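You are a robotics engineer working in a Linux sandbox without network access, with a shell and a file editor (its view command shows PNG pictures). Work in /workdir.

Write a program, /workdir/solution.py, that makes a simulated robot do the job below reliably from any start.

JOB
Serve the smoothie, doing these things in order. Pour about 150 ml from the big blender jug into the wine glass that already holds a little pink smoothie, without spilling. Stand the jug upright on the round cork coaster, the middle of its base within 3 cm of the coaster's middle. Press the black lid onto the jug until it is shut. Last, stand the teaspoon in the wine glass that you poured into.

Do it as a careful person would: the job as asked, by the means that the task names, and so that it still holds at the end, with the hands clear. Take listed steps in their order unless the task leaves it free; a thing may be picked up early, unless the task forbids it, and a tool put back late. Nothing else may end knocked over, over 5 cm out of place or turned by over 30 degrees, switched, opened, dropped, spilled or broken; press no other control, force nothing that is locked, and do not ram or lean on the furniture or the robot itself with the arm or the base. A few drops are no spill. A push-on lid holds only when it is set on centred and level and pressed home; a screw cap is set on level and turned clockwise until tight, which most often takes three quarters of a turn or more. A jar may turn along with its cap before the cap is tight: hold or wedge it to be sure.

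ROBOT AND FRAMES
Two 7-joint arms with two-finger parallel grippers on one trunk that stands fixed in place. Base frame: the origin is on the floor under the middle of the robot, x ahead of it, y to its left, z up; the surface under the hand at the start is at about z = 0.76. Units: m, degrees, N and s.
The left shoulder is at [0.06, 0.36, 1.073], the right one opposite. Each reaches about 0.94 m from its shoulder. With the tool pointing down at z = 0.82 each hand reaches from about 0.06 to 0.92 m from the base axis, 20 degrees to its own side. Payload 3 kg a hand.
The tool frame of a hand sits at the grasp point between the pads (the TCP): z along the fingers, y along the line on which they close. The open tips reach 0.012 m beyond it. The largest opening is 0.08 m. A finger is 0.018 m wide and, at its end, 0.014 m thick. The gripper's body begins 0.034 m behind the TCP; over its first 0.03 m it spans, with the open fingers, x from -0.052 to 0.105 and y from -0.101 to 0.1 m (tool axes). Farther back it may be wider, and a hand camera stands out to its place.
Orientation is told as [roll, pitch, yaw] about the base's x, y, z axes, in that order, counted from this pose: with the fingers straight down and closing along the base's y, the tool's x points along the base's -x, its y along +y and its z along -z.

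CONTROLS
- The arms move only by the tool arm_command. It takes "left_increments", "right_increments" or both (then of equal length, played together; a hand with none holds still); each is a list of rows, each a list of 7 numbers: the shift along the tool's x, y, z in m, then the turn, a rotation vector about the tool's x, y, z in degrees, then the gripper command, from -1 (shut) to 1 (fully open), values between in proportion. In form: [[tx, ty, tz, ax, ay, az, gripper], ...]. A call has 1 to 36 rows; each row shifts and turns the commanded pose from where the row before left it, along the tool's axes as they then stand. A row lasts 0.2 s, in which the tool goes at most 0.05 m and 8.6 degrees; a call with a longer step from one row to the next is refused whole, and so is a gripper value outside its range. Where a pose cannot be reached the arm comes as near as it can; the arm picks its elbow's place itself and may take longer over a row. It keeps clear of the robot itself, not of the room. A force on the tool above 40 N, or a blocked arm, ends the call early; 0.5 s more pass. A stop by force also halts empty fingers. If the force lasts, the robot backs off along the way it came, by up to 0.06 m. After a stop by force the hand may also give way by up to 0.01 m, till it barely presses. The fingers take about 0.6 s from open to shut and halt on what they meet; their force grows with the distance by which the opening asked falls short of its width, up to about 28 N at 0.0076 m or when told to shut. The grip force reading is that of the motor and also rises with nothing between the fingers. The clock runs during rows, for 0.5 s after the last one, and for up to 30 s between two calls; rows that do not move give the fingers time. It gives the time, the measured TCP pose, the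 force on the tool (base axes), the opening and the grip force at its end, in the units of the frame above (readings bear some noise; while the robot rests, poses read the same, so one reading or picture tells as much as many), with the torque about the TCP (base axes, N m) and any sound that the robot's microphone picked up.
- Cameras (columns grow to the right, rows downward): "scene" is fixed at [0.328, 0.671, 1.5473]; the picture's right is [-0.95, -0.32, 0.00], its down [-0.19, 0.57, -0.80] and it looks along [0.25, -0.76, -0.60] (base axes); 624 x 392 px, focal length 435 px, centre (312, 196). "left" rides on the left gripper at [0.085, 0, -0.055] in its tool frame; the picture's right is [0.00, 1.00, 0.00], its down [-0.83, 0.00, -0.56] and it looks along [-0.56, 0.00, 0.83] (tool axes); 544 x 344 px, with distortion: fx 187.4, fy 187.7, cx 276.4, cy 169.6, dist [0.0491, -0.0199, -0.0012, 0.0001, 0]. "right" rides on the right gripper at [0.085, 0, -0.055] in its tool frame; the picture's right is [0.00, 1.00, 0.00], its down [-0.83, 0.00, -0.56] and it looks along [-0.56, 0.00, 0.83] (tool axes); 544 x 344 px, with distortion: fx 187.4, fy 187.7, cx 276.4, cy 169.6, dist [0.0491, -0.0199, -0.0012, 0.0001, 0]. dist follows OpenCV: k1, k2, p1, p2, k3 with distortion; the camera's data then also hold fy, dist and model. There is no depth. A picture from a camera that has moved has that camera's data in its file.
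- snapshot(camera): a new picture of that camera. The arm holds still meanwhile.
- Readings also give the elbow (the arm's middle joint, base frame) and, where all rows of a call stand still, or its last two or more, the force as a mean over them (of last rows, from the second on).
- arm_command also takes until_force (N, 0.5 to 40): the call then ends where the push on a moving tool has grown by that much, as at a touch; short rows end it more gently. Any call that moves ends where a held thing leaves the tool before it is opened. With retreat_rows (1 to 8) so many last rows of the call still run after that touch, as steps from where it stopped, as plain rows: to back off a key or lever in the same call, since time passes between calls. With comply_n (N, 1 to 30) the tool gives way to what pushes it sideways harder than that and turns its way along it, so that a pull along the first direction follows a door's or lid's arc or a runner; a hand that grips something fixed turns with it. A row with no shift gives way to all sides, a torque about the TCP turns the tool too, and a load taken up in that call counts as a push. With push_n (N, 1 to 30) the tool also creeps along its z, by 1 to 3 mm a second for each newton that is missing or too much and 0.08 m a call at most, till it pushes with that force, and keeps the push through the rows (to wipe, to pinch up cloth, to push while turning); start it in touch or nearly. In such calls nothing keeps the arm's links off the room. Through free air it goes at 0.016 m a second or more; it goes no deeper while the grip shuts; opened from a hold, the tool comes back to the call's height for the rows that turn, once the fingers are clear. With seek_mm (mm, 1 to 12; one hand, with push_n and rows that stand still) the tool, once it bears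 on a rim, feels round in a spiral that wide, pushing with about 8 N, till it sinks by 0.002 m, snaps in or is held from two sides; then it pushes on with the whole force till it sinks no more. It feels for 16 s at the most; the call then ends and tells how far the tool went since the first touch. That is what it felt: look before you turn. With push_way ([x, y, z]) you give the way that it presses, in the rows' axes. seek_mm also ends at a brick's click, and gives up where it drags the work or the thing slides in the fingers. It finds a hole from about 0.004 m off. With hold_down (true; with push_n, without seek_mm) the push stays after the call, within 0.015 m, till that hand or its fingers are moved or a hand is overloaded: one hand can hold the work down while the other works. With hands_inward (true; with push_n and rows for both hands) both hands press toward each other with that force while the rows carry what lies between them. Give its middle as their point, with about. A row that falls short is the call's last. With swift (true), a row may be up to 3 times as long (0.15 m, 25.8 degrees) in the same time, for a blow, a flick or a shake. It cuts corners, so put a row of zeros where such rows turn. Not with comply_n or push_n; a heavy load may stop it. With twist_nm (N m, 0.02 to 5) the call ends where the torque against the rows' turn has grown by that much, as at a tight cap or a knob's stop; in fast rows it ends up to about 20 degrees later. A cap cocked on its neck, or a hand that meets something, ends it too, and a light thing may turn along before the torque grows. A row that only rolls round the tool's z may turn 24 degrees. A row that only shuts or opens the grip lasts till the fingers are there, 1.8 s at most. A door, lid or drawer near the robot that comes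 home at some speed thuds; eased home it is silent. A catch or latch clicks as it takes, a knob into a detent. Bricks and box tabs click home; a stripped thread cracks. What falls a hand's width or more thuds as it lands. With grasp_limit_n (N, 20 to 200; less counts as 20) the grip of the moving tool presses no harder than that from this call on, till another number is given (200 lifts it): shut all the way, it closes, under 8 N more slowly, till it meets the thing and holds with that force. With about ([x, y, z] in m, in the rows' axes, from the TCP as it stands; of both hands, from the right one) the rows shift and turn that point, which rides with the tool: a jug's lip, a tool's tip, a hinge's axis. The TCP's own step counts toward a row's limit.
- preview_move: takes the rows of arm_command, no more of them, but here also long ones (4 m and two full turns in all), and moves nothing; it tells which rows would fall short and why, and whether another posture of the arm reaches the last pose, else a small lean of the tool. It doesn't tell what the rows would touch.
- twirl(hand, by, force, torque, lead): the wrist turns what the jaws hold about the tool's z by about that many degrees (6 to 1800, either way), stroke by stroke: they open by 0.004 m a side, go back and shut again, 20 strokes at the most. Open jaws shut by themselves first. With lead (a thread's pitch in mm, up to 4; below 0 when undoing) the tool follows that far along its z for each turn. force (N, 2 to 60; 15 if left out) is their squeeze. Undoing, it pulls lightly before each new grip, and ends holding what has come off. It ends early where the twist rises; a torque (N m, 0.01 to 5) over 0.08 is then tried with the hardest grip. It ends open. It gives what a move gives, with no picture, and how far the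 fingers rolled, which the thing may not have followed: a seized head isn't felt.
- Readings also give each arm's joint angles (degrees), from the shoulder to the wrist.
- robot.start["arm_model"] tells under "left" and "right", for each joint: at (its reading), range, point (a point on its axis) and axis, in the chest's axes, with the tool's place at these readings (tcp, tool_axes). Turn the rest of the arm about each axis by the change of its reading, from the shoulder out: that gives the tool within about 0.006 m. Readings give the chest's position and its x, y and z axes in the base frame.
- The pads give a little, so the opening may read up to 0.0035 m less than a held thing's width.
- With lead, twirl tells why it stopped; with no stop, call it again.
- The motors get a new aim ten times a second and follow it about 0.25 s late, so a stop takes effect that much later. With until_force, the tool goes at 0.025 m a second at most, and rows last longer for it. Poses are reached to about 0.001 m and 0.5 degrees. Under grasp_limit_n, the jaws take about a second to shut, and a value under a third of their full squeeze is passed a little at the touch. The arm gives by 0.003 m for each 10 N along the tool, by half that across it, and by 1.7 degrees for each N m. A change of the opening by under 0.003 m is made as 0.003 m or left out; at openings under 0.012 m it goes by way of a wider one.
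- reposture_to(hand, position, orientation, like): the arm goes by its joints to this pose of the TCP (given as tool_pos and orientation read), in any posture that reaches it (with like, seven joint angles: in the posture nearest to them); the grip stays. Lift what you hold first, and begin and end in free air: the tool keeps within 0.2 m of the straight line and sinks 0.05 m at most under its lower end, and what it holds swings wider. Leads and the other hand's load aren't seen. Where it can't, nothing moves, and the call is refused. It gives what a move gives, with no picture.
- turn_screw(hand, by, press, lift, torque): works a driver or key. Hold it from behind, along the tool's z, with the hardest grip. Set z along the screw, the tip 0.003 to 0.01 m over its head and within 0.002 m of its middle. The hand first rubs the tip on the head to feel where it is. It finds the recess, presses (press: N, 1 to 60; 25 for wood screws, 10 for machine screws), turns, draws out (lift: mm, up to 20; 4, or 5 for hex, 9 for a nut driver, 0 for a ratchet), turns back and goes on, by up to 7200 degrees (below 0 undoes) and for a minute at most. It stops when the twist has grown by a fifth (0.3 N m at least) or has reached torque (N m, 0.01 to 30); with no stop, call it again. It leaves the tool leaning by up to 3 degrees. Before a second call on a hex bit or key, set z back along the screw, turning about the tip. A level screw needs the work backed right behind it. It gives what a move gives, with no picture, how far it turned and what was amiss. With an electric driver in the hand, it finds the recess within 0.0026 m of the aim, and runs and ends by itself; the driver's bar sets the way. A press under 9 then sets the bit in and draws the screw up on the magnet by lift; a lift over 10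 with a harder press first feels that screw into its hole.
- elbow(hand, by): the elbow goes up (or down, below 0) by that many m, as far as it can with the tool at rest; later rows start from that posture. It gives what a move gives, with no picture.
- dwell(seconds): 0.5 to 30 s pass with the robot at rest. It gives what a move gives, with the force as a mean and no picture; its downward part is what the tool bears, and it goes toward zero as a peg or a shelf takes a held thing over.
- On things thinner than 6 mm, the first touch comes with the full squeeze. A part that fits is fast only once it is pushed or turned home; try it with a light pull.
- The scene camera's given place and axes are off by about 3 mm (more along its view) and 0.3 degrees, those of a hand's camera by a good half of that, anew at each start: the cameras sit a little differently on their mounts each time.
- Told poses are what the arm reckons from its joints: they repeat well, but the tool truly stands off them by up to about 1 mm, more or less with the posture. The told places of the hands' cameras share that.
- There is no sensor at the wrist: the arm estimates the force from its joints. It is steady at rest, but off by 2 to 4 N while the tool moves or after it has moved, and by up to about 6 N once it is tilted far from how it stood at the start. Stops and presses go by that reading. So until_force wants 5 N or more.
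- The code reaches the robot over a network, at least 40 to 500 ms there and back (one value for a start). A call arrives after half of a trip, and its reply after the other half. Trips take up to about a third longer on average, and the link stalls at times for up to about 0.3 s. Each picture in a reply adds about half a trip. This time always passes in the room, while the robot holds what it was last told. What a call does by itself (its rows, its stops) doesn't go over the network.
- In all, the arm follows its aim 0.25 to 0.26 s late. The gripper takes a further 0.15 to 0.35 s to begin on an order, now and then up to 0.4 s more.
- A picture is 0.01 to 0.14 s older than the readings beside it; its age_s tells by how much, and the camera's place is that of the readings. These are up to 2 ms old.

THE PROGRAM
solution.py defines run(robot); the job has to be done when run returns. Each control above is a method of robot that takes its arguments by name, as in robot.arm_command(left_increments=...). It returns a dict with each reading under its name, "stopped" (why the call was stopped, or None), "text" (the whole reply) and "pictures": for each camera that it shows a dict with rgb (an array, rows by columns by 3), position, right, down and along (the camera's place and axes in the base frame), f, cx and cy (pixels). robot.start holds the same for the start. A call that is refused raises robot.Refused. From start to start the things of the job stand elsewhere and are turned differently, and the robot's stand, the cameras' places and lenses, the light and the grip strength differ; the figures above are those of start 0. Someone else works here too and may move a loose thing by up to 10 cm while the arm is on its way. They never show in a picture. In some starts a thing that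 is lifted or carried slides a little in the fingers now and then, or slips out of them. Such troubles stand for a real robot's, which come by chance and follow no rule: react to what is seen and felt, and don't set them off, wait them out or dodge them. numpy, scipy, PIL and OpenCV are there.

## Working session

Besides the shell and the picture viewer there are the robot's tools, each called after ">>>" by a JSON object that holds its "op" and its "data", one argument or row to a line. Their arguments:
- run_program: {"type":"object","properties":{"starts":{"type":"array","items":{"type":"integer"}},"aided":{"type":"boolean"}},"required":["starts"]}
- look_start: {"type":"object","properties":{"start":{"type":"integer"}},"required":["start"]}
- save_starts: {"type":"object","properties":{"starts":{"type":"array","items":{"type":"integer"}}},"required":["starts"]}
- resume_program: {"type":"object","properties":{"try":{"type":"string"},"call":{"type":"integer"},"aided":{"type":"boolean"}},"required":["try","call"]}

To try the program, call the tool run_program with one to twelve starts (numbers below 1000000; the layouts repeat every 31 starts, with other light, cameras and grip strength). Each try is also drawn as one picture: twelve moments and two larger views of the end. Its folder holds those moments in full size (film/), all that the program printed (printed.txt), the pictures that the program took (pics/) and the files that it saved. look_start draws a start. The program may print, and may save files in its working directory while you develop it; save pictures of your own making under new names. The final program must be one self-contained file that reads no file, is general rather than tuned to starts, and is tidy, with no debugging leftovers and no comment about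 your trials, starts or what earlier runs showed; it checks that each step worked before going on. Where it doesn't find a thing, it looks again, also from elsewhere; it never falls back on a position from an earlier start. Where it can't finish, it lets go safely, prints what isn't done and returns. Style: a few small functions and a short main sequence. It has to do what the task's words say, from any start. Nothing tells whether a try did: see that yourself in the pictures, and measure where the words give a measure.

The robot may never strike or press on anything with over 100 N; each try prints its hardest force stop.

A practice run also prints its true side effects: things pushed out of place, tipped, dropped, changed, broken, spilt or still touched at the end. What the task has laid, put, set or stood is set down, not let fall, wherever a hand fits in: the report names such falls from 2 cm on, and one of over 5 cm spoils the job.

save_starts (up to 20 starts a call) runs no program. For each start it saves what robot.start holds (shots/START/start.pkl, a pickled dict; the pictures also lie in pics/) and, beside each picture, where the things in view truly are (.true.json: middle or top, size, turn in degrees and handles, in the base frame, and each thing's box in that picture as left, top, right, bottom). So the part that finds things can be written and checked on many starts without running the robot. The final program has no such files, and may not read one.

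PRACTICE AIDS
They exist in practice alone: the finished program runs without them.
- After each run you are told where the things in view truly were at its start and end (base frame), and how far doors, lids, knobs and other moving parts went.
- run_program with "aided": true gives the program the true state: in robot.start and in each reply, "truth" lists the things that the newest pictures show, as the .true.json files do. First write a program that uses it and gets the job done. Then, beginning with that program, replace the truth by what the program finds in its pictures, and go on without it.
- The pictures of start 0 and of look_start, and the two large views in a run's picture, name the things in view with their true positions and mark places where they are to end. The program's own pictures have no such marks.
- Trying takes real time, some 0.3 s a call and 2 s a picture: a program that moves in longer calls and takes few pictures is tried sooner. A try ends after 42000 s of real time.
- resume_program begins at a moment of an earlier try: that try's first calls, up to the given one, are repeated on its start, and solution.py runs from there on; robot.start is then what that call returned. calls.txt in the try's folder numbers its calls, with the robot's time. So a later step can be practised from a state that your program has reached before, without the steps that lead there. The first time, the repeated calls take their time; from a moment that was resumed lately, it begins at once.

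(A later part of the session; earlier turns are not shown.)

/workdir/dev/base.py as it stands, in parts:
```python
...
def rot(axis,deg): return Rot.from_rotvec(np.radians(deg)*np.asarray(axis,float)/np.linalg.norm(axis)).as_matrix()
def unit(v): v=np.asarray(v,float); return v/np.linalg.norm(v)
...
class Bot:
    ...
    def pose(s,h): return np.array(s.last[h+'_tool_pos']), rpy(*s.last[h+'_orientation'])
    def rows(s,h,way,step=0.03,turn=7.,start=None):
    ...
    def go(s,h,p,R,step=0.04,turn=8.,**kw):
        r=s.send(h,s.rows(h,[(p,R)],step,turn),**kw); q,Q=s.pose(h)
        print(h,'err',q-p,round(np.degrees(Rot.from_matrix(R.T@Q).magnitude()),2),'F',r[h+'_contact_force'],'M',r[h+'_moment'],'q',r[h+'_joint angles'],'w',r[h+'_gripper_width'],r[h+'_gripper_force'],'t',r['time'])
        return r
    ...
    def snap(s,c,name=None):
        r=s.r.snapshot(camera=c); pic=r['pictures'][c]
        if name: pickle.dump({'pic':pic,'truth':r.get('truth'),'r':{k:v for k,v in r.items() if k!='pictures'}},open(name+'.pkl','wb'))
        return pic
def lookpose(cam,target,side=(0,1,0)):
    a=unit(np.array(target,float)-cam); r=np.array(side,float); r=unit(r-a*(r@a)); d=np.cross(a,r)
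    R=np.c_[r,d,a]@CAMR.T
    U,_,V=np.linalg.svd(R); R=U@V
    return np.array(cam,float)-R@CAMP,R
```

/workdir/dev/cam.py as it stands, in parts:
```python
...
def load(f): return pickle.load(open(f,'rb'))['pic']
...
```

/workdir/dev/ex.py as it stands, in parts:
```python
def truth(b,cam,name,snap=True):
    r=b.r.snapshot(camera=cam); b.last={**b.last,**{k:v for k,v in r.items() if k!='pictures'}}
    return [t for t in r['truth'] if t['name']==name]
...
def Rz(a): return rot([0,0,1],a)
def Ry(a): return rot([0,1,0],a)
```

```bash
cd /workdir; cat dev/kin.py dev/plan0.py dev/layouts.py dev/cam.py dev/mont.py; cat runs/008_start25/printed.txt | head -60; cat runs/007_start25/calls.txt
```

```text
import numpy as np, pickle
from scipy.spatial.transform import Rotation as Rot
def skew(a): return np.array([[0,-a[2],a[1]],[a[2],0,-a[0]],[-a[1],a[0],0]])
class Kin:
    def __init__(s,start,h):
        m=start['arm_model'][h]; c=np.array(start['chest position'])
        s.at=np.array(m['at']); s.lim=np.array(m['range']); s.pt=np.array(m['point'])+c
        s.ax=np.array(m['axis']); s.ax/=np.linalg.norm(s.ax,axis=1)[:,None]
        s.tcp=np.array(m['tcp'])+c; s.R=np.array(m['tool_axes']).T
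        s.K=[skew(a) for a in s.ax]; s.K2=[k@k for k in s.K]
    def fk(s,q):
        R=np.eye(3); t=np.zeros(3); P=np.zeros((7,3)); A=np.zeros((7,3))
        for i,d in enumerate(np.radians(q-s.at)):
            P[i]=R@s.pt[i]+t; A[i]=R@s.ax[i]
            R=R@(np.eye(3)+np.sin(d)*s.K[i]+(1-np.cos(d))*s.K2[i]); t=P[i]-R@s.pt[i]
        return R@s.tcp+t,R@s.R,P,A
    def ik(s,p,R,q,margin=3,it=60):
        q=np.array(q,float); lo,hi=s.lim[:,0]+margin,s.lim[:,1]-margin
        for k in range(it):
            x,X,P,A=s.fk(q)
            e=np.r_[p-x,0.3*Rot.from_matrix(R@X.T).as_rotvec()]
            if np.linalg.norm(e)<3e-4: return q
            J=np.r_[np.cross(A,x-P).T,0.3*A.T]
            for _ in range(3):
                dq=np.degrees(J.T@np.linalg.solve(J@J.T+4e-4*np.eye(6),e))
                bad=((q<=lo)&(dq<0))|((q>=hi)&(dq>0))
                if not bad.any(): break
                J[:,bad]=0
            q=np.clip(q+dq*min(1,25/(np.abs(dq).max()+1e-9)),lo,hi)
        return None
    def margin(s,q): return np.minimum(q-s.lim[:,0],s.lim[:,1]-q).min()
import sys; sys.path.insert(0,'dev')
from base import *; from kin import *; from layouts import *
st=pickle.load(open('shots/25/start.pkl','rb'))
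def grip_R(s,beta,phi,up,dip=0):
    b=np.radians(beta); z=np.array([np.sin(b),-s*np.cos(b),0]); c=np.array([np.cos(b),s*np.sin(b),0]); f=np.radians(phi); d=np.radians(dip)
    u=np.array([0,0,1.]); z,u=z*np.cos(d)-u*np.sin(d),u*np.cos(d)+z*np.sin(d)
    x=(u*np.cos(f)-c*np.sin(f))*(1 if up else -1)
    return np.c_[x,np.cross(z,x),z]
def improve(k,p,R,q):
    # climb the self-motion toward the widest margin
    for sgn in (1,-1):
        for i in range(40):
            x,X,P,A=k.fk(q); J=np.r_[np.cross(A,x-P).T,A.T]; n=np.linalg.svd(J)[2][-1]
            n=n*np.sign(n[2]+1e-9)*sgn
            q2=k.ik(p,R,q+5*n,margin=0,it=8)
            if q2 is None or k.margin(q2)<=k.margin(q): break
            q=q2
    return q
def best(k,p,R,seeds):
    out=[]
    for q0 in seeds:
        q=k.ik(p,R,q0,margin=1,it=30)
        if q is not None:
            q=improve(k,p,R,q); out.append((k.margin(q),q))
    return max(out,key=lambda o:o[0]) if out else (-1,None)
import json,os,numpy as np
def layout(s):
    th={}
    for c in('scene','left','right'):
        for t in json.load(open(f'/workdir/shots/{s}/pics/000_{c}.true.json'))['things']:
            n=t['name']
            if n=='wine glass' and t['yaw']==-90 and t['centre'][1]<-0.15: n='empty'
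            th[n]=t
    return th
import numpy as np, cv2, pickle, json
np.set_printoptions(precision=4, suppress=True, linewidth=200)
def project(pic,P):
    P=np.asarray(P,float)-pic['position']
    z=P@pic['along']; x=P@pic['right']/z; y=P@pic['down']/z
    if 'dist' in pic:
        k1,k2,p1,p2,k3=pic['dist']; r2=x*x+y*y; k=1+r2*(k1+r2*(k2+r2*k3))
        x,y=x*k+2*p1*x*y+p2*(r2+2*x*x), y*k+p1*(r2+2*y*y)+2*p2*x*y
    return np.stack([pic['f']*x+pic['cx'],pic.get('fy',pic['f'])*y+pic['cy']],-1)
def rect(pic,o,u,v,ur,vr,res=0.0004,grid=0.01,gain=1.0,off=0.):
    us=np.arange(ur[0],ur[1],res); vs=np.arange(vr[1],vr[0],-res)
    P=np.array(o)+us[None,:,None]*np.array(u)+vs[:,None,None]*np.array(v)
    uv=project(pic,P).astype(np.float32)+off
    im=cv2.remap(pic['rgb'][...,::-1].copy(),uv[...,0],uv[...,1],cv2.INTER_CUBIC)
    if gain!=1:
        f=im.astype(np.float32); im=np.clip(f+gain*(f-cv2.GaussianBlur(f,(0,0),12)),0,255).astype(np.uint8)
    if grid:
        for a in np.arange(np.ceil(ur[0]/grid),ur[1]/grid)*grid:
            for b in np.arange(np.ceil(vr[0]/grid),vr[1]/grid)*grid:
                cv2.circle(im,(int(round((a-ur[0])/res)),int(round((vr[1]-b)/res))),1,(0,255,0),-1)
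            if round(a/grid)%2==0: cv2.putText(im,'%d'%round(a*1000),(int((a-ur[0])/res)-10,12),0,0.35,(0,0,0),1)
        for b in np.arange(np.ceil(vr[0]/grid),vr[1]/grid)*grid:
            if round(b/grid)%2==0: cv2.putText(im,'%d'%round(b*1000),(0,int((vr[1]-b)/res)+4),0,0.35,(0,0,0),1)
    return im
def load(f): return pickle.load(open(f,'rb'))['pic']
def loadpng(f):
    p=json.load(open(f[:-4]+'.json')); p={k:(np.array(v) if isinstance(v,list) else v) for k,v in p.items()}; p['rgb']=cv2.imread(f)[...,::-1].copy(); return p
def tile(ims,cols):
    h=max(i.shape[0] for i in ims); w=max(i.shape[1] for i in ims); rows=(len(ims)+cols-1)//cols
    M=np.zeros((rows*h,cols*w,3),np.uint8)
    for k,i in enumerate(ims):
        r,c=divmod(k,cols); M[r*h:r*h+i.shape[0],c*w:c*w+i.shape[1]]=i if i.ndim==3 else i[...,None]
    return M
import sys,cv2,numpy as np
def mont(files,out,cols,scale=1.0):
    ims=[cv2.imread(f) for f in files]
    ims=[cv2.resize(i,None,fx=scale,fy=scale,interpolation=cv2.INTER_CUBIC) for i in ims]
    h=max(i.shape[0] for i in ims); w=max(i.shape[1] for i in ims)
    rows=(len(ims)+cols-1)//cols
    M=np.zeros((rows*h,cols*w,3),np.uint8)
    for k,(i,f) in enumerate(zip(ims,files)):
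        r,c=divmod(k,cols); M[r*h:r*h+i.shape[0],c*w:c*w+i.shape[1]]=i
        cv2.putText(M,'/'.join(f.split('/')[-3::2]),(c*w+3,r*h+12),0,0.4,(0,255,255),1)
    cv2.imwrite(out,M)
if __name__=='__main__':
    mont(sys.argv[4:],sys.argv[1],int(sys.argv[2]),float(sys.argv[3]))
jaw 0.0318 36.4 F [0.7, -1.6, 0.3] M [0.66, 0.65, 0.35]
TRUTH [0.518, 0.095, 0.873] -45.0 1 -0.8 [0.759, 0.987] handle in tool [0.0074 0.0047 0.0003] centre [-0.0781  0.046   0.0248]
left err [-0.0003  0.001   0.0002] 0.7 F [1.3, -3.0, -15.4] M [1.3, 1.33, 0.32] q [60.9, 13.5, -6.5, 149.4, -95.8, 86.8, 23.8] w 0.0325 36.0 t 39.3
TRUTH [0.507, 0.086, 0.902] -53.0 4 -0.0 [0.784, 1.021] handle in tool [0.0071 0.0053 0.0008] centre [-0.082   0.0444  0.0104]
left err [-0.0004  0.0014 -0.0008] 0.85 F [1.3, -2.8, -15.8] M [1.4, 1.48, 0.25] q [61.4, -18.6, -7.5, 153.4, -96.7, 86.9, -4.2] w 0.0325 36.2 t 42.1
right err [0.0002 0.0005 0.0008] 0.33 F [-0.4, 0.4, -0.7] M [0.09, 0.09, -0.13] q [3.5, 40.4, 23.0, 72.5, 26.0, 53.9, -79.5] w 0.0479 0.1 t 43.6
TRUTH [0.507, 0.086, 1.091] -53.0 4 -0.8 [0.973, 1.209] handle in tool [0.0069 0.0042 0.001 ] centre [-0.0818  0.0449  0.0106]
left err [-0.0015  0.0003  0.0008] 0.25 F [1.0, -2.3, -14.7] M [1.32, 1.38, 0.37] q [40.8, 2.1, -27.3, 127.9, -124.5, 54.8, 1.5] w 0.0325 36.1 t 49.0
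th 0
TRUTH [0.748, 0.236, 1.1] -53.0 4 0.7 [0.982, 1.219] handle in tool [0.0063 0.0052 0.0008] centre [-0.0824  0.0439  0.0114]
left err [-0.     -0.0005  0.0004] 0.97 F [1.0, -2.4, -15.4] M [1.03, 1.06, 0.23] q [39.5, -5.0, -27.1, 126.7, -116.8, 49.0, -29.2] w 0.0325 36.1 t 51.4
th 20
TRUTH [0.73, 0.259, 1.125] -51.0 20 19.2 [0.978, 1.271] handle in tool [0.0063 0.0057 0.0012] centre [-0.0813  0.0446  0.0141]
left err [ 0.0001 -0.0001  0.0003] 0.57 F [1.3, -2.2, -14.4] M [0.66, 1.04, 0.23] q [39.0, -5.6, -26.4, 123.4, -107.7, 47.2, -52.8] w 0.0315 35.4 t 53.4
th 35
TRUTH [0.727, 0.271, 1.131] -47.0 33 32.8 [0.977, 1.286] handle in tool [0.0059 0.0047 0.0014] centre [-0.0804  0.0458  0.0205]
left err [ 0.0003 -0.0006 -0.0006] 0.71 F [0.6, -2.3, -15.5] M [0.67, 0.81, 0.1] q [39.3, -3.7, -25.6, 120.1, -100.6, 47.9, -68.6] w 0.028 36.0 t 55.1
th 45
TRUTH [0.732, 0.269, 1.132] -43.0 38 37.7 [0.975, 1.288] handle in tool [0.0055 0.0036 0.0007] centre [-0.075   0.0535  0.0237]
left err [ 0.0004 -0.     -0.0005] 0.69 F [1.1, -2.0, -15.0] M [0.5, 0.88, 0.32] q [39.5, -0.6, -25.0, 116.6, -96.2, 48.6, -80.8] w 0.0248 36.4 t 56.8
th 55
TRUTH [0.741, 0.262, 1.128] -41.0 41 40.9 [0.971, 1.284] handle in tool [ 0.0035  0.0025 -0.0004] centre [-0.0697  0.061   0.0251]
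left err [-0.0003 -0.0004 -0.0004] 0.5 F [0.7, -1.2, -13.9] M [0.36, 0.92, 0.09] q [39.8, 1.7, -24.5, 114.2, -92.4, 50.0, -87.4] w 0.0234 36.0 t 58.0
th 60
TRUTH [0.747, 0.257, 1.124] -38.0 43 42.7 [0.967, 1.28] handle in tool [ 0.0031  0.0023 -0.0003] centre [-0.0661  0.0645  0.0269]
left err [0.0007 0.0007 0.0005] 0.46 F [1.2, -2.3, -14.7] M [0.43, 0.8, 0.26] q [39.8, 4.3, -24.2, 111.6, -90.2, 50.8, -92.2] w 0.022 36.5 t 59.3
th 65
TRUTH [0.756, 0.251, 1.118] -35.0 44 43.8 [0.962, 1.275] handle in tool [ 0.0025  0.0024 -0.001 ] centre [-0.064   0.069   0.0277]
left err [-0.0007  0.0003 -0.0005] 0.41 F [1.5, -1.6, -15.5] M [0.37, 0.65, 0.32] q [39.9, 6.9, -23.6, 109.3, -87.5, 51.6, -98.7] w 0.021 35.8 t 60.5
th 70
TRUTH [0.762, 0.243, 1.11] -34.0 46 45.2 [0.954, 1.267] handle in tool [ 0.0024  0.0016 -0.0005] centre [-0.0587  0.0733  0.0283]
left err [ 0.0003  0.0001 -0.0006] 0.37 F [2.0, -1.5, -14.9] M [0.37, 0.73, 0.17] q [44.6, 10.9, -28.2, 105.9, -84.0, 52.6, -103.8] w 0.0192 36.3 t 61.8
th 75
TRUTH [0.775, 0.233, 1.103] -31.0 45 43.9 [0.946, 1.259] handle in tool [ 0.0008  0.002  -0.0015] centre [-0.0513  0.0782  0.0289]
left err [-0.0005 -0.0001 -0.    ] 0.15 F [1.1, -1.6, -15.2] M [0.31, 0.73, 0.08] q [44.2, 14.2, -27.5, 102.9, -81.6, 53.3, -109.4] w 0.0189 35.6 t 63.0
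th 80
TRUTH [0.778, 0.229, 1.091] -30.0 50 50.1 [0.937, 1.245] handle in tool [ 0.0013  0.0015 -0.0017] centre [-0.0529  0.0771  0.0294]
1 1.8 s arm_command
2 4.9 s arm_command
3 6.3 s arm_command
4 8.2 s arm_command
5 9.9 s arm_command
6 12.4 s arm_command
7 12.5 s snapshot
8 15.0 s arm_command
9 15.1 s snapshot
10 17.9 s arm_command
11 18.0 s snapshot
12 19.3 s arm_command
13 20.6 s arm_command
14 20.7 s snapshot
15 25.2 s arm_command
16 28.1 s reposture_to
17 30.2 s arm_command
18 31.4 s arm_command
19 34.9 s arm_command
20 35.0 s snapshot
21 35.2 s snapshot
```

View /workdir/runs/008_start25/film.png

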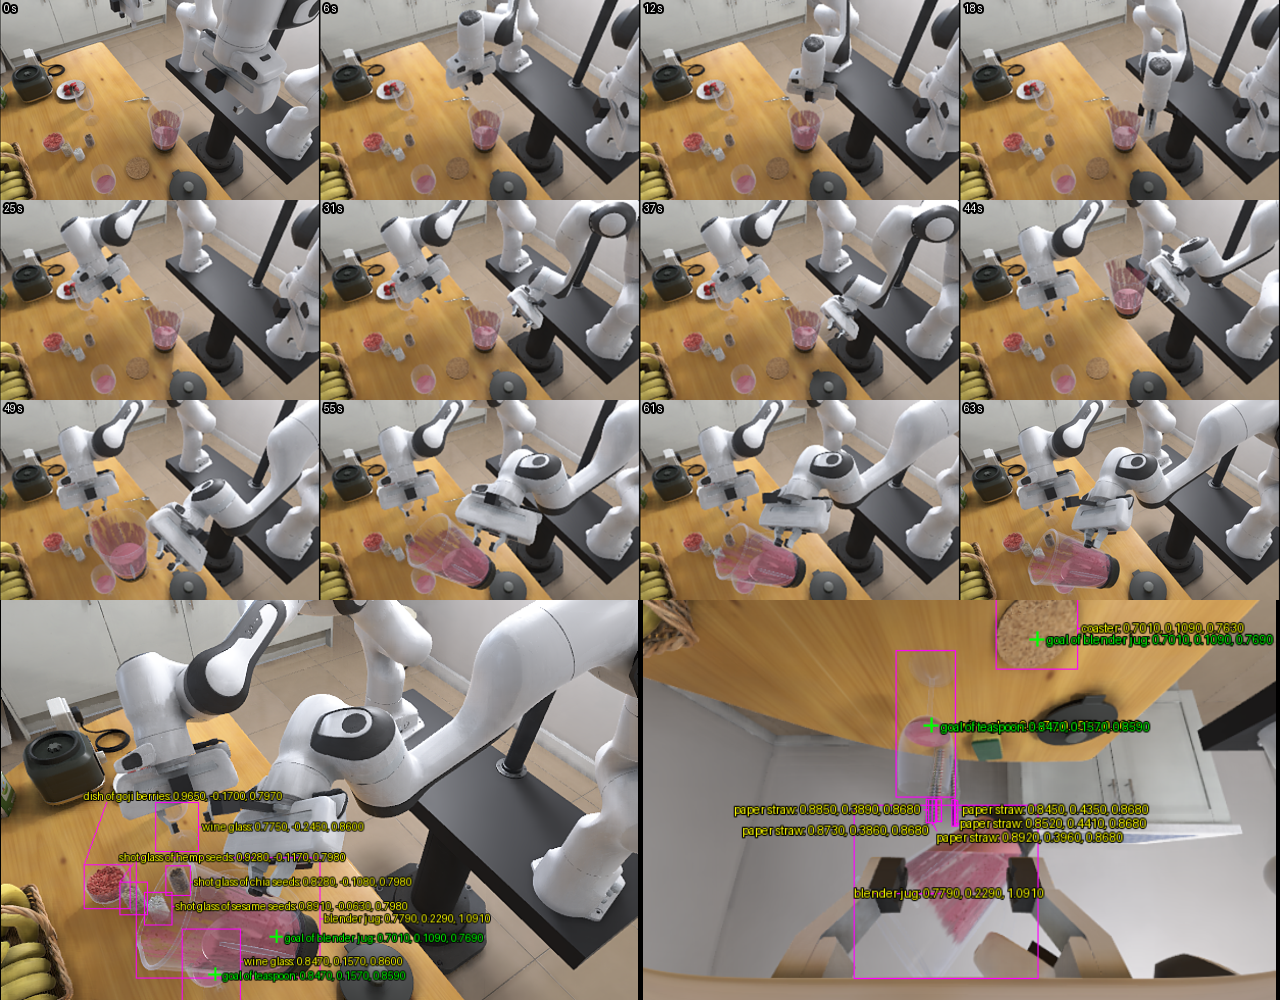

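```bash
cd /workdir; ls runs/008_start25/pics runs/008_start25/film runs/003_start0; cat shots/25/pics/000_left.true.json | head -c 5000
```

```text
runs/003_start0:
calls.txt
film
film.png
gl1.pkl
gl2.pkl
handle.pkl
htop.pkl
htop2.pkl
lidside.pkl
lidtop.pkl
obl.pkl
pics
printed.txt
sc.pkl
side.pkl
side2.pkl
solution.py
top.pkl

runs/008_start25/film:
00_0s.png
01_6s.png
02_12s.png
03_18s.png
04_25s.png
05_31s.png
06_37s.png
07_44s.png
08_49s.png
09_55s.png
10_61s.png
11_63s.png

runs/008_start25/pics:
027_left.json
027_left.png
030_right.json
030_right.png
032_right.json
032_right.png
036_right.json
036_right.png
039_right.json
039_right.png
041_right.json
041_right.png
043_right.json
043_right.png
046_right.json
046_right.png
048_right.json
048_right.png
050_right.json
050_right.png
052_right.json
052_right.png
055_right.json
055_right.png
057_right.json
057_right.png
059_right.json
059_right.png
{"time_s": 0.0, "things": [{"name": "blender jug", "centre": [0.54, 0.041, 0.873], "size": [0.205, 0.143, 0.225], "yaw": 90.0, "tilt": 0, "foot_top_z": [0.76, 0.985], "handles": [[0.54, -0.047, 0.915]], "box": [83, 42, 207, 130]}, {"name": "wine glass", "centre": [0.847, 0.157, 0.86], "size": [0.077, 0.077, 0.2], "yaw": 45.0, "tilt": 0, "foot_top_z": [0.76, 0.959], "box": [209, 157, 242, 211]}, {"name": "coaster", "centre": [0.701, 0.109, 0.763], "size": [0.1, 0.1, 0.006], "yaw": -169.0, "tilt": 0, "foot_top_z": [0.76, 0.766], "box": [197, 113, 229, 143]}, {"name": "teaspoon", "centre": [0.515, -0.244, 0.767], "size": [0.14, 0.029, 0.014], "yaw": 156.0, "tilt": 0, "foot_top_z": [0.76, 0.774], "handles": [[0.533, -0.252, 0.767]], "box": [55, 32, 73, 88]}]}
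```

```bash
cd /workdir; tail -5 runs/008_start25/calls.txt; python3 -c "
import pickle
s=pickle.load(open('shots/25/start.pkl','rb'))
print(s['arm_model']['left']['range'],s['arm_model']['right']['range'])
print(s['text'])
"
cat >> dev/ex.py <<'EOF'
def jugfull(t):
    from scipy.optimize import least_squares
    c=np.array(t['centre']); d=np.array(t['handles'][0])-c
    def res(x):
        R=Rz(x[0])@Ry(x[1])@rot([1,0,0],x[2])
        return np.r_[(R@[-0.088,0,0.042]-d)/0.0005,((x[0]-t['yaw']+180)%360-180)/0.3*max(0.1,abs(np.cos(np.radians(x[1])))),(np.degrees(np.arccos(R[2,2]))-t['tilt'])/0.3,x[2]/20]
    x=least_squares(res,[t['yaw'],t['tilt']*0.9,0.5]).x
    R=Rz(x[0])@Ry(x[1])@rot([1,0,0],x[2])
    return c+R@[0.031,0,-0.1125],R,x
def lowlip(A,R,r=0.069):
    a=R[:,2]; dn=unit(np.array([0,0,-1.])+a*a[2]); return A+a*0.225+dn*r
EOF
cat > dev/e6.py <<'EOF'
def run(robot):
    b=Bot(robot); b.grip['right']=0.2; b.grip['left']=-1
    G=np.array([0.847,0.157,0.959])
    b.go('right',*lookpose(np.array([0.73,-0.03,1.0]),G+[-0.02,0.02,0.0],(-1,0.5,0)))
    for th in (55,60,63,66,68,70,72,74,76,78,80,82):
        t=truth(b,'right','blender jug')[0]; A,Rj,x=jugfull(t); p,R=b.pose('left')
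        print('jug',x,'lip-G',lowlip(A,Rj)-G,'inhand',R.T@(A-p),Rot.from_matrix(R.T@Rj).as_rotvec(degrees=True))
        a=Rj[:,2]; e=unit([a[0],a[1],0]); cur=np.degrees(np.arccos(a[2]))
        D=rot(np.cross([0,0,1],e),th-cur); L=lowlip(A,Rj)
        lip=G-0.012*e+[0,0,0.02+max(0,66-th)*0.002]
        b.go('left',lip+D@(p-L),D@R,step=0.015,turn=1.5)
        r=robot.dwell(seconds=1.0); print('th',th,r['left_contact_force'],r['left_moment'],r['text'][-200:] if th==76 else '')
    b.snap('right'); b.snap('left'); b.snap('scene')
EOF
cat dev/base.py dev/ex.py dev/e6.py > solution.py
```

```text
44 60.7 s snapshot
45 61.8 s arm_command
46 61.9 s snapshot
47 63.0 s arm_command
48 63.2 s snapshot
[[-164.0, 164.0], [-99.0, 99.0], [-164.0, 164.0], [6.0, 174.0], [-164.0, 164.0], [-33.0, 179.0], [-209.0, 119.0]] [[-164.0, 164.0], [-99.0, 99.0], [-164.0, 164.0], [6.0, 174.0], [-164.0, 164.0], [-33.0, 179.0], [-209.0, 119.0]]
time: 0.0
left_tool_pos: [0.5456, 0.3102, 1.2969]
left_orientation: [0.0, 0.0, 0.0]
left_contact_force: [0.0, 0.0, 0.0]
left_moment: [0.0, 0.0, 0.0]
left_gripper_width: 0.0801
left_gripper_force: 0.1
left_joint angles: [4.0, -10.9, 1.6, 97.5, 0.3, 93.4, 5.6]
left_elbow: [0.081, 0.3558, 1.399]
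right_tool_pos: [0.5406, -0.2003, 1.2579]
right_orientation: [0.0, 0.0, 0.0]
right_contact_force: [0.0, 0.0, 0.0]
right_moment: [0.0, 0.0, 0.0]
right_gripper_width: 0.0801
right_gripper_force: 0.0
right_joint angles: [11.3, -9.1, 6.4, 101.4, 1.0, 87.7, 17.6]
right_elbow: [0.0879, -0.3449, 1.398]
chest position: [0.0, 0.0002, 1.073]
chest axes: [[1.0, -0.0002, 0.0], [0.0002, 1.0, 0.0], [0.0, 0.0, 1.0]]
```

>>> {"op": "resume_program", "data": {
  "try": "008_start25",
  "call": 48,
  "aided": true
}}

```text
start 25: the program ran to its end; ended at 100 s after 40 calls; force stops 0; side effects: jug tipped; jug is still touched; picture: runs/009_start25/film.png
truly, at the start (base frame, m): blender jug middle [0.54, 0.041, 0.873], turned 90.0 degrees; wine glass middle [0.847, 0.157, 0.86], turned 45.0 degrees; coaster middle [0.701, 0.109, 0.763], turned -169.0 degrees; teaspoon middle [0.515, -0.244, 0.767], turned 156.0 degrees
truly, at the end (base frame, m): blender jug middle [0.704, 0.222, 1.023], turned -32.0 degrees; wine glass middle [0.847, 0.157, 0.86], turned 45.0 degrees; coaster middle [0.701, 0.109, 0.763], turned -169.0 degrees; shot glass of sesame seeds middle [0.891, -0.063, 0.798], turned -90.0 degrees; shot glass of chia seeds middle [0.828, -0.108, 0.798], turned -90.0 degrees; shot glass of hemp seeds middle [0.928, -0.117, 0.798], turned -90.0 degrees; wine glass middle [0.775, -0.245, 0.86], turned -90.0 degrees; paper straw middle [0.873, 0.386, 0.868], turned -84.0 degrees; paper straw middle [0.885, 0.389, 0.868], turned -50.0 degrees; paper straw middle [0.845, 0.435, 0.868], turned 145.0 degrees; paper straw middle [0.892, 0.396, 0.868], turned -37.0 degrees; paper straw middle [0.852, 0.441, 0.868], turned 134.0 degrees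; paper straw middle [0.9, 0.412, 0.868], turned -14.0 degrees; blender lid middle [0.578, 0.292, 0.782], turned -90.0 degrees; paper straw middle [0.898, 0.426, 0.868], turned 15.0 degrees; dish of goji berries middle [0.965, -0.17, 0.797], turned -90.0 degrees
 68 [0.5, -1.3, -15.9] [0.19, 0.23, 0.12] 
jug [-31.9678  63.6946  -6.5368] lip-G [-0.012   0.0029  0.0238] inhand [-0.1665  0.0972  0.0305] [79.7862 56.5648 93.7563]
left err [-0.0152  0.0043 -0.0111] 6.12 F [0.6, -1.2, -16.0] M [0.19, 0.24, 0.11] q [46.4, 11.7, -24.3, 111.7, -77.3, 59.3, -118.4] w 0.0189 36.2 t 81.7
th 70 [0.6, -1.1, -15.9] [0.18, 0.24, 0.12] 
jug [-31.9678  63.6946  -6.5368] lip-G [-0.012   0.0029  0.0238] inhand [-0.1665  0.0971  0.0306] [79.7862 56.5648 93.7563]
left err [-0.0202  0.0066 -0.0157] 8.12 F [0.6, -1.2, -15.9] M [0.19, 0.24, 0.12] q [46.4, 11.7, -24.3, 111.7, -77.3, 59.3, -118.4] w 0.0189 35.4 t 84.4
th 72 [0.5, -1.3, -15.9] [0.19, 0.24, 0.12] 
jug [-31.9678  63.6946  -6.5368] lip-G [-0.012   0.0029  0.0238] inhand [-0.1665  0.0971  0.0306] [79.7862 56.5648 93.7563]
left err [-0.0252  0.0089 -0.0198] 10.12 F [0.6, -1.2, -16.0] M [0.19, 0.23, 0.13] q [46.4, 11.7, -24.3, 111.7, -77.3, 59.3, -118.4] w 0.0189 35.9 t 87.1
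th 74 [0.5, -1.2, -15.8] [0.18, 0.24, 0.12] 
jug [-31.9678  63.6946  -6.5368] lip-G [-0.012   0.0029  0.0238] inhand [-0.1665  0.0971  0.0306] [79.7862 56.5648 93.7563]
left err [-0.0304  0.0114 -0.024 ] 12.12 F [0.6, -1.3, -16.0] M [0.2, 0.23, 0.13] q [46.4, 11.7, -24.3, 111.7, -77.3, 59.3, -118.4] w 0.0189 36.2 t 89.9
th 76 [0.6, -1.2, -15.9] [0.19, 0.23, 0.12]  [13.6, 41.3, 20.2, 80.4, 32.9, 27.4, -65.3]
right_elbow: [0.3129, -0.2699, 1.259]
chest position: [0.0004, 0.0003, 1.073]
chest axes: [[1.0, 0.0, -0.0004], [0.0, 1.0, -0.0001], [0.0004, 0.0001, 1.0]]
jug [-31.9678  63.6946  -6.5368] lip-G [-0.012   0.0029  0.0238] inhand [-0.1665  0.0972  0.0305] [79.7862 56.5648 93.7563]
left err [-0.0358  0.0138 -0.028 ] 14.12 F [0.5, -1.3, -16.0] M [0.19, 0.24, 0.12] q [46.4, 11.7, -24.3, 111.7, -77.3, 59.3, -118.4] w 0.0189 36.2 t 92.6
th 78 [0.6, -1.2, -15.8] [0.18, 0.25, 0.13] 
jug [-31.9678  63.6946  -6.5368] lip-G [-0.012   0.0029  0.0238] inhand [-0.1664  0.0971  0.0305] [79.7862 56.5648 93.7563]
left err [-0.0412  0.0162 -0.0317] 16.12 F [0.6, -1.3, -15.9] M [0.19, 0.25, 0.13] q [46.4, 11.7, -24.3, 111.7, -77.3, 59.3, -118.4] w 0.0189 35.8 t 95.3
th 80 [0.6, -1.3, -15.9] [0.19, 0.24, 0.13] 
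jug [-31.9678  63.6946  -6.5368] lip-G [-0.012   0.0029  0.0238] inhand [-0.1665  0.0971  0.0306] [79.7862 56.5648 93.7563]
left err [-0.0468  0.0188 -0.035 ] 18.12 F [0.5, -1.1, -16.0] M [0.2, 0.24, 0.12] q [46.4, 11.7, -24.3, 111.7, -77.3, 59.3, -118.4] w 0.0189 36.6 t 98.0
th 82 [0.6, -1.2, -15.9] [0.19, 0.24, 0.13]
```

```bash
cd /workdir; head -20 runs/009_start25/printed.txt; ls runs/009_start25/pics | tail -30
```

```text
right err [0.0001 0.0005 0.0002] 0.18 F [0.6, 0.4, 0.4] M [0.03, 0.26, -0.05] q [13.6, 41.3, 20.2, 80.4, 33.0, 27.3, -65.2] w 0.0479 0.1 t 64.6
jug [-30.0488  50.0561  -4.6449] lip-G [0.0675 0.0089 0.1282] inhand [-0.1673  0.0955  0.0276] [78.5648 56.354  94.4356]
left err [0.0001 0.0002 0.0002] 0.39 F [0.8, -2.2, -14.2] M [0.2, 0.52, 0.32] q [47.6, 7.9, -25.3, 118.2, -86.0, 58.4, -103.0] w 0.0189 36.6 t 67.0
th 55 [0.8, -1.7, -15.5] [0.28, 0.4, 0.24] 
jug [-29.9774  54.7653  -4.1891] lip-G [-0.011   0.0037  0.042 ] inhand [-0.1681  0.0946  0.0289] [79.0288 56.8568 94.7963]
left err [ 0.0005 -0.0008 -0.0004] 0.24 F [0.1, -2.6, -16.9] M [0.41, 0.39, 0.22] q [46.9, 9.9, -24.9, 114.8, -81.6, 58.5, -110.8] w 0.0189 35.2 t 70.3
th 60 [0.4, -2.8, -16.5] [0.38, 0.25, 0.22] 
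jug [-31.0111  58.8284  -6.2846] lip-G [-0.0084  0.0057  0.0342] inhand [-0.1672  0.0973  0.0281] [78.9579 55.786  94.0328]
left err [0.     0.0001 0.0005] 0.19 F [1.8, -1.7, -15.5] M [0.17, 0.31, 0.13] q [46.5, 11.4, -24.4, 112.2, -78.1, 59.3, -117.0] w 0.0189 35.7 t 73.4
th 63 [1.4, -1.8, -15.2] [0.16, 0.34, 0.15] 
jug [-31.0095  62.8145  -6.9587] lip-G [-0.0099  0.0059  0.0259] inhand [-0.1667  0.0987  0.0277] [78.9685 55.0947 94.2787]
left err [-0.0045  0.0032 -0.002 ] 2.06 F [0.6, -1.3, -16.0] M [0.17, 0.23, 0.13] q [46.4, 11.7, -24.3, 111.7, -77.3, 59.3, -118.3] w 0.0189 35.4 t 76.3
th 66 [0.6, -1.2, -15.9] [0.2, 0.24, 0.12] 
jug [-31.9678  63.6946  -6.5368] lip-G [-0.012   0.0029  0.0238] inhand [-0.1665  0.0971  0.0306] [79.7862 56.5648 93.7563]
left err [-0.0104  0.0023 -0.0063] 4.12 F [0.6, -1.2, -15.9] M [0.18, 0.25, 0.12] q [46.4, 11.7, -24.3, 111.7, -77.3, 59.3, -118.3] w 0.0189 36.3 t 79.0
th 68 [0.5, -1.3, -15.9] [0.19, 0.23, 0.12] 
jug [-31.9678  63.6946  -6.5368] lip-G [-0.012   0.0029  0.0238] inhand [-0.1665  0.0972  0.0305] [79.7862 56.5648 93.7563]
left err [-0.0152  0.0043 -0.0111] 6.12 F [0.6, -1.2, -16.0] M [0.19, 0.24, 0.11] q [46.4, 11.7, -24.3, 111.7, -77.3, 59.3, -118.4] w 0.0189 36.2 t 81.7
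th 70 [0.6, -1.1, -15.9] [0.18, 0.24, 0.12] 
jug [-31.9678  63.6946  -6.5368] lip-G [-0.012   0.0029  0.0238] inhand [-0.1665  0.0971  0.0306] [79.7862 56.5648 93.7563]
062_right.json
062_right.png
066_right.json
066_right.png
069_right.json
069_right.png
073_right.json
073_right.png
077_right.json
077_right.png
080_right.json
080_right.png
084_right.json
084_right.png
087_right.json
087_right.png
091_right.json
091_right.png
094_right.json
094_right.png
098_right.json
098_right.png
101_right.json
101_right.png
105_right.json
105_right.png
106_left.json
106_left.png
107_scene.json
107_scene.png
```

View /workdir/runs/009_start25/film.png

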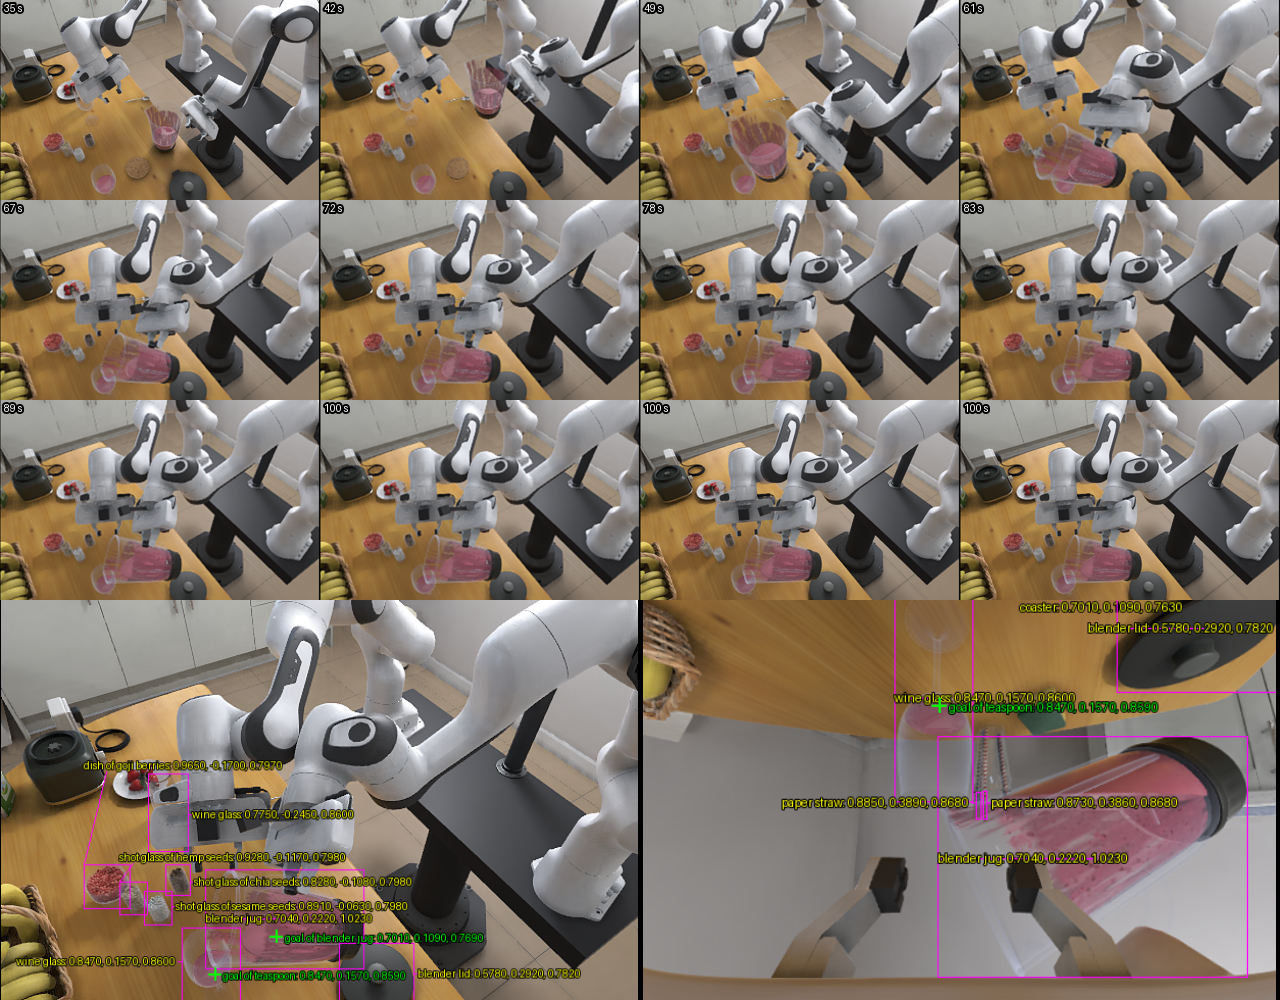

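```bash
cd /workdir; python3 -c "
import pickle,numpy as np
s=pickle.load(open('shots/25/start.pkl','rb'))
for h in('left','right'): print(s['arm_model'][h])
"; grep -n "s " runs/009_start25/calls.txt | sed -n 49,66p
cat > dev/e7.py <<'EOF'
def run(robot):
    b=Bot(robot); b.grip['right']=0.2; b.grip['left']=-1
    G=np.array([0.847,0.157,0.959])
    t=truth(b,'right','blender jug')[0]; A,Rj,x=jugfull(t); p,R=b.pose('left')
    a=Rj[:,2]; e=unit([a[0],a[1],0]); L=lowlip(A,Rj)
    way=[]
    for d in (2,4,8,12,16):
        D=rot(np.cross([0,0,1],e),d); way.append((L+D@(p-L),D@R))
    print(robot.preview_move(left_increments=b.rows('left',way))['text'])
    b.go('right',*lookpose(np.array([0.77,-0.12,1.05]),G+[-0.05,0.03,0.0],(-1,0,0)))
    print(robot.preview_move(left_increments=b.rows('left',way))['text'])
EOF
cat dev/base.py dev/ex.py dev/e7.py > solution.py
```

```text
{'at': [4.0, -10.87, 1.58, 97.46, 0.31, 93.39, 5.59], 'range': [[-164.0, 164.0], [-99.0, 99.0], [-164.0, 164.0], [6.0, 174.0], [-164.0, 164.0], [-33.0, 179.0], [-209.0, 119.0]], 'point': [[0.06, 0.36, 0.0], [0.06, 0.36, 0.0], [0.0005, 0.3642, 0.3103], [0.0812, 0.3562, 0.3259], [0.4577, 0.3191, 0.4311], [0.4577, 0.3191, 0.4311], [0.5454, 0.3106, 0.3241]], 'axis': [[0.0, 0.0, -1.0], [0.0697, 0.9976, 0.0], [0.1882, -0.0131, -0.982], [0.0967, 0.9953, 0.0052], [-0.9935, 0.0968, -0.0595], [0.097, 0.9953, -0.0002], [-0.0004, 0.0002, 1.0]], 'slides': [False, False, False, False, False, False, False], 'tcp': [0.5454, 0.3105, 0.2241], 'tool_axes': [[-1.0, -0.0005, -0.0004], [-0.0005, 1.0, -0.0002], [0.0004, -0.0002, -1.0]]}
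{'at': [11.31, -9.15, 6.4, 101.39, 0.98, 87.72, 17.61], 'range': [[-164.0, 164.0], [-99.0, 99.0], [-164.0, 164.0], [6.0, 174.0], [-164.0, 164.0], [-33.0, 179.0], [-209.0, 119.0]], 'point': [[0.06, -0.36, 0.0], [0.06, -0.36, 0.0], [0.0107, -0.3699, 0.312], [0.0883, -0.345, 0.325], [0.4568, -0.2266, 0.392], [0.4568, -0.2266, 0.392], [0.5406, -0.2001, 0.285]], 'axis': [[0.0, 0.0, 1.0], [-0.1961, 0.9806, 0.0], [-0.1559, -0.0312, 0.9873], [-0.3028, 0.9529, -0.0177], [0.9525, 0.3019, -0.0401], [-0.3022, 0.9532, -0.0007], [-0.0001, -0.0007, -1.0]], 'slides': [False, False, False, False, False, False, False], 'tcp': [0.5406, -0.2002, 0.185], 'tool_axes': [[-1.0, 0.0004, 0.0001], [0.0004, 1.0, -0.0007], [-0.0001, -0.0007, -1.0]]}
49:49 64.6 s arm_command
50:50 64.8 s snapshot
51:51 67.0 s arm_command
52:52 68.6 s dwell
53:53 68.8 s snapshot
54:54 70.3 s arm_command
55:55 71.9 s dwell
56:56 72.1 s snapshot
57:57 73.4 s arm_command
58:58 75.1 s dwell
59:59 75.2 s snapshot
60:60 76.3 s arm_command
61:61 78.0 s dwell
62:62 78.1 s snapshot
63:63 79.0 s arm_command
64:64 80.7 s dwell
65:65 80.8 s snapshot
66:66 81.7 s arm_command
```

>>> {"op": "resume_program", "data": {
  "try": "009_start25",
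  "call": 61,
  "aided": true
}}

```text
start 25: the program ran to its end; ended at 80 s after 4 calls; force stops 0; side effects: jug tipped; jug is still touched; picture: runs/010_start25/film.png
truly, at the start (base frame, m): blender jug middle [0.54, 0.041, 0.873], turned 90.0 degrees; wine glass middle [0.847, 0.157, 0.86], turned 45.0 degrees; coaster middle [0.701, 0.109, 0.763], turned -169.0 degrees; teaspoon middle [0.515, -0.244, 0.767], turned 156.0 degrees
truly, at the end (base frame, m): blender jug middle [0.704, 0.222, 1.024], turned -32.0 degrees; wine glass middle [0.847, 0.157, 0.86], turned 45.0 degrees; coaster middle [0.701, 0.109, 0.763], turned -169.0 degrees; teaspoon middle [0.515, -0.244, 0.767], turned 156.0 degrees; shot glass of chia seeds middle [0.828, -0.108, 0.798], turned -90.0 degrees; wine glass middle [0.775, -0.245, 0.86], turned -90.0 degrees; shot glass of sesame seeds middle [0.891, -0.063, 0.798], turned -90.0 degrees; shot glass of hemp seeds middle [0.928, -0.117, 0.798], turned -90.0 degrees; paper straw middle [0.873, 0.386, 0.868], turned -84.0 degrees; paper straw middle [0.885, 0.389, 0.868], turned -50.0 degrees; paper straw middle [0.845, 0.435, 0.868], turned 145.0 degrees; paper straw middle [0.892, 0.396, 0.868], turned -37.0 degrees; dish of goji berries middle [0.965, -0.17, 0.797], turned -90.0 degrees; paper straw middle [0.852, 0.441, 0.868], turned 134.0 degrees; paper straw middle [0.9, 0.412, 0.868], turned -14.0 degrees; blender lid middle [0.578, 0.292, 0.782], turned -90.0 degrees
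left hand would fall short: row 1, 2, 3, 4, 5 (row 1: the arm would meet the other arm; short by 0.007 m and 2.0 degrees; no clear posture reaches the last pose from here; it does with the tool turned by [0.0, -8.0, -13.0] degrees about the base axes)
right err [-0.0002  0.0006  0.0005] 0.25 F [0.6, -0.5, -0.4] M [0.07, 0.39, -0.02] q [4.2, 40.0, 21.9, 72.8, 26.7, 53.9, -79.7] w 0.0479 0.0 t 79.7
every row is in reach
```

```bash
cd /workdir; python3 dev/mont.py v/a.png 2 1.5 runs/009_start25/pics/106_left.png runs/009_start25/pics/105_right.png runs/008_start25/pics/027_left.png runs/009_start25/pics/107_scene.png
```

```text
(no output)
```

View /workdir/v/a.png

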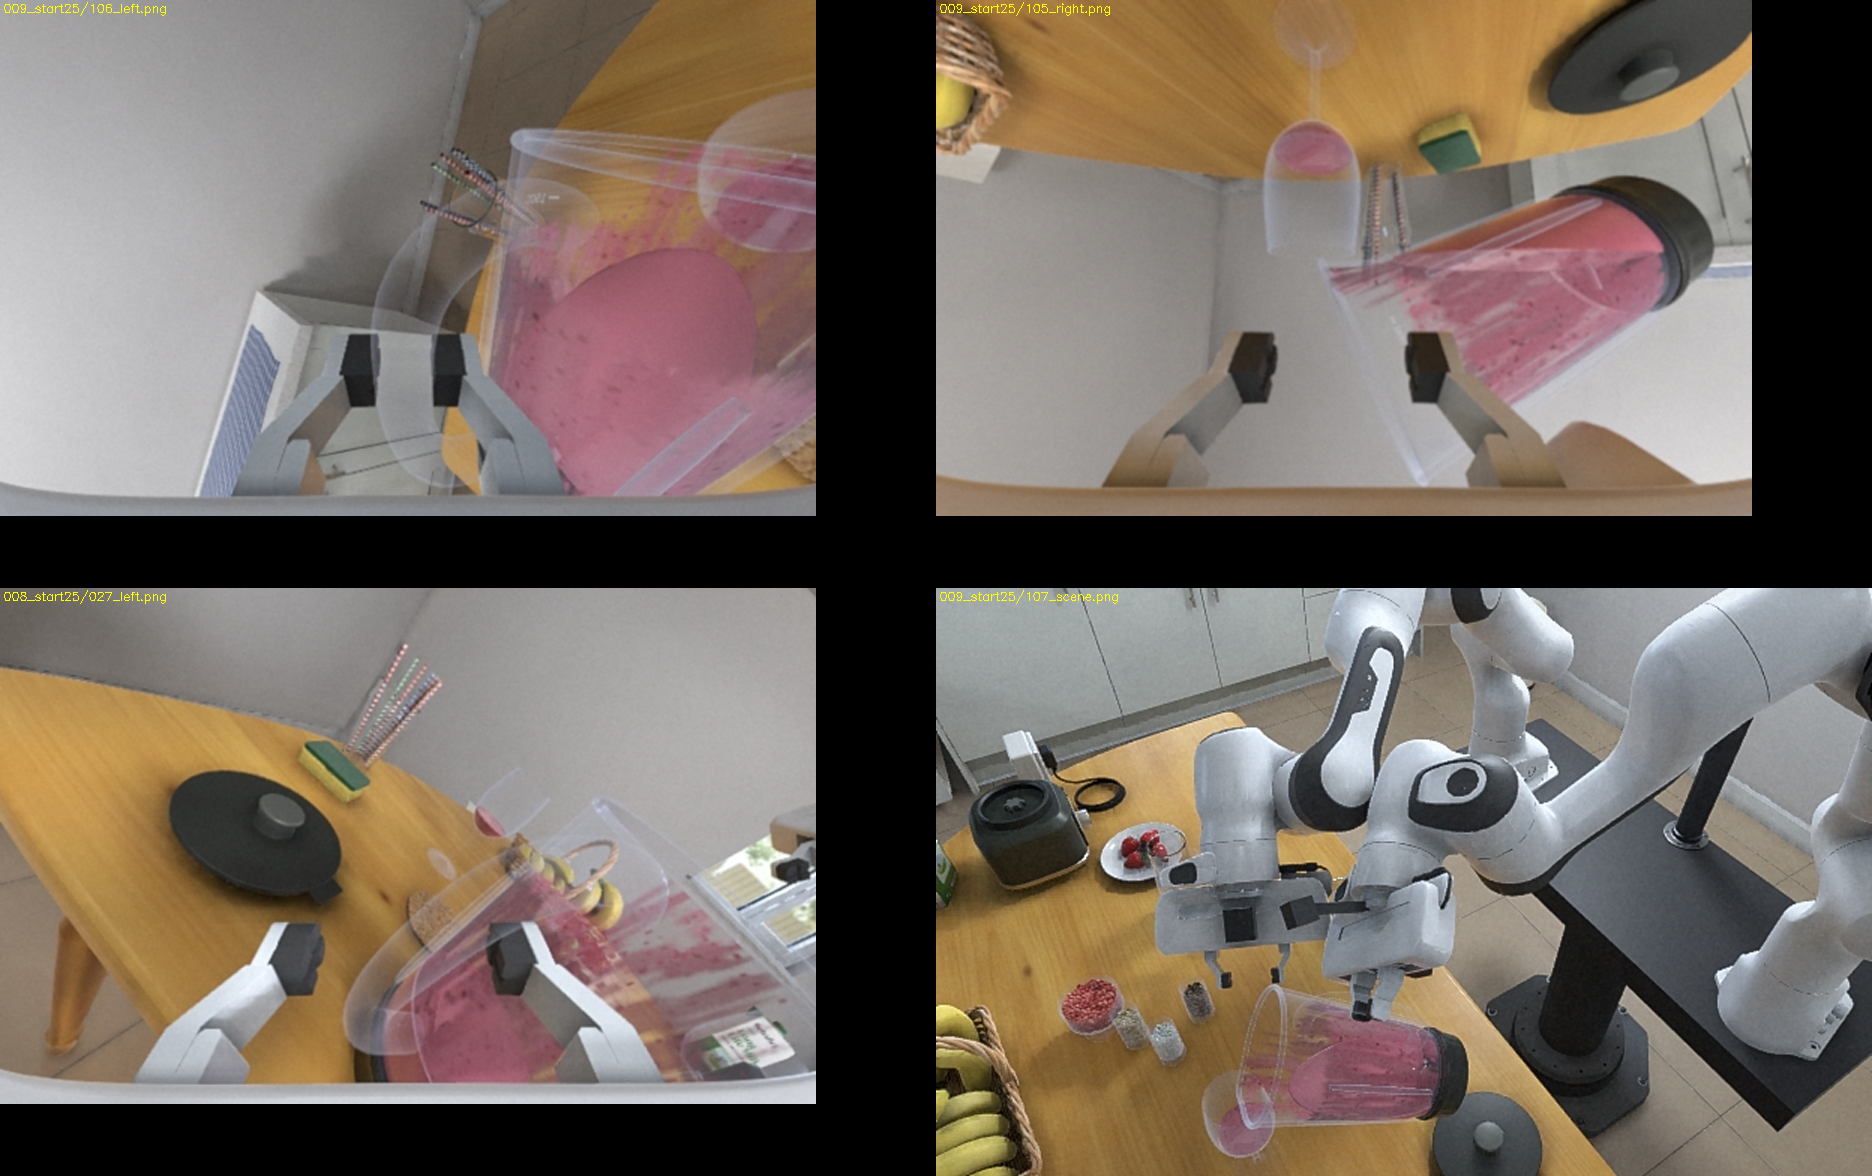

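```bash
cd /workdir; cat > dev/e6.py <<'EOF'
def run(robot):
    b=Bot(robot); b.grip['right']=0.2; b.grip['left']=-1
    G=np.array([0.847,0.157,0.959])
    b.go('right',*lookpose(np.array([0.82,-0.085,1.03]),G+[-0.04,0.02,0.02],(-1,0,0)))
    for th in (66,68,70,72,74,76,78,80,82):
        t=truth(b,'right','blender jug')[0]; A,Rj,x=jugfull(t); p,R=b.pose('left')
        print('jug',x,'lip-G',lowlip(A,Rj)-G,'inhand',R.T@(A-p),Rot.from_matrix(R.T@Rj).as_rotvec(degrees=True))
        a=Rj[:,2]; e=unit([a[0],a[1],0]); cur=np.degrees(np.arccos(a[2]))
        D=rot(np.cross([0,0,1],e),th-cur); L=lowlip(A,Rj)
        lip=G-0.012*e+[0,0,0.02+max(0,66-th)*0.002]
        b.go('left',lip+D@(p-L),D@R,step=0.015,turn=1.5)
        b.snap('right')
        r=robot.dwell(seconds=2.0); print('th',th,r['left_contact_force'],r['left_moment'],r['text'][-100:] if 'sound' in r['text'] else '')
    print(truth(b,'right','wine glass')); b.snap('left'); b.snap('scene')
EOF
cat dev/base.py dev/ex.py dev/e6.py > solution.py
```

```text
(no output)
```

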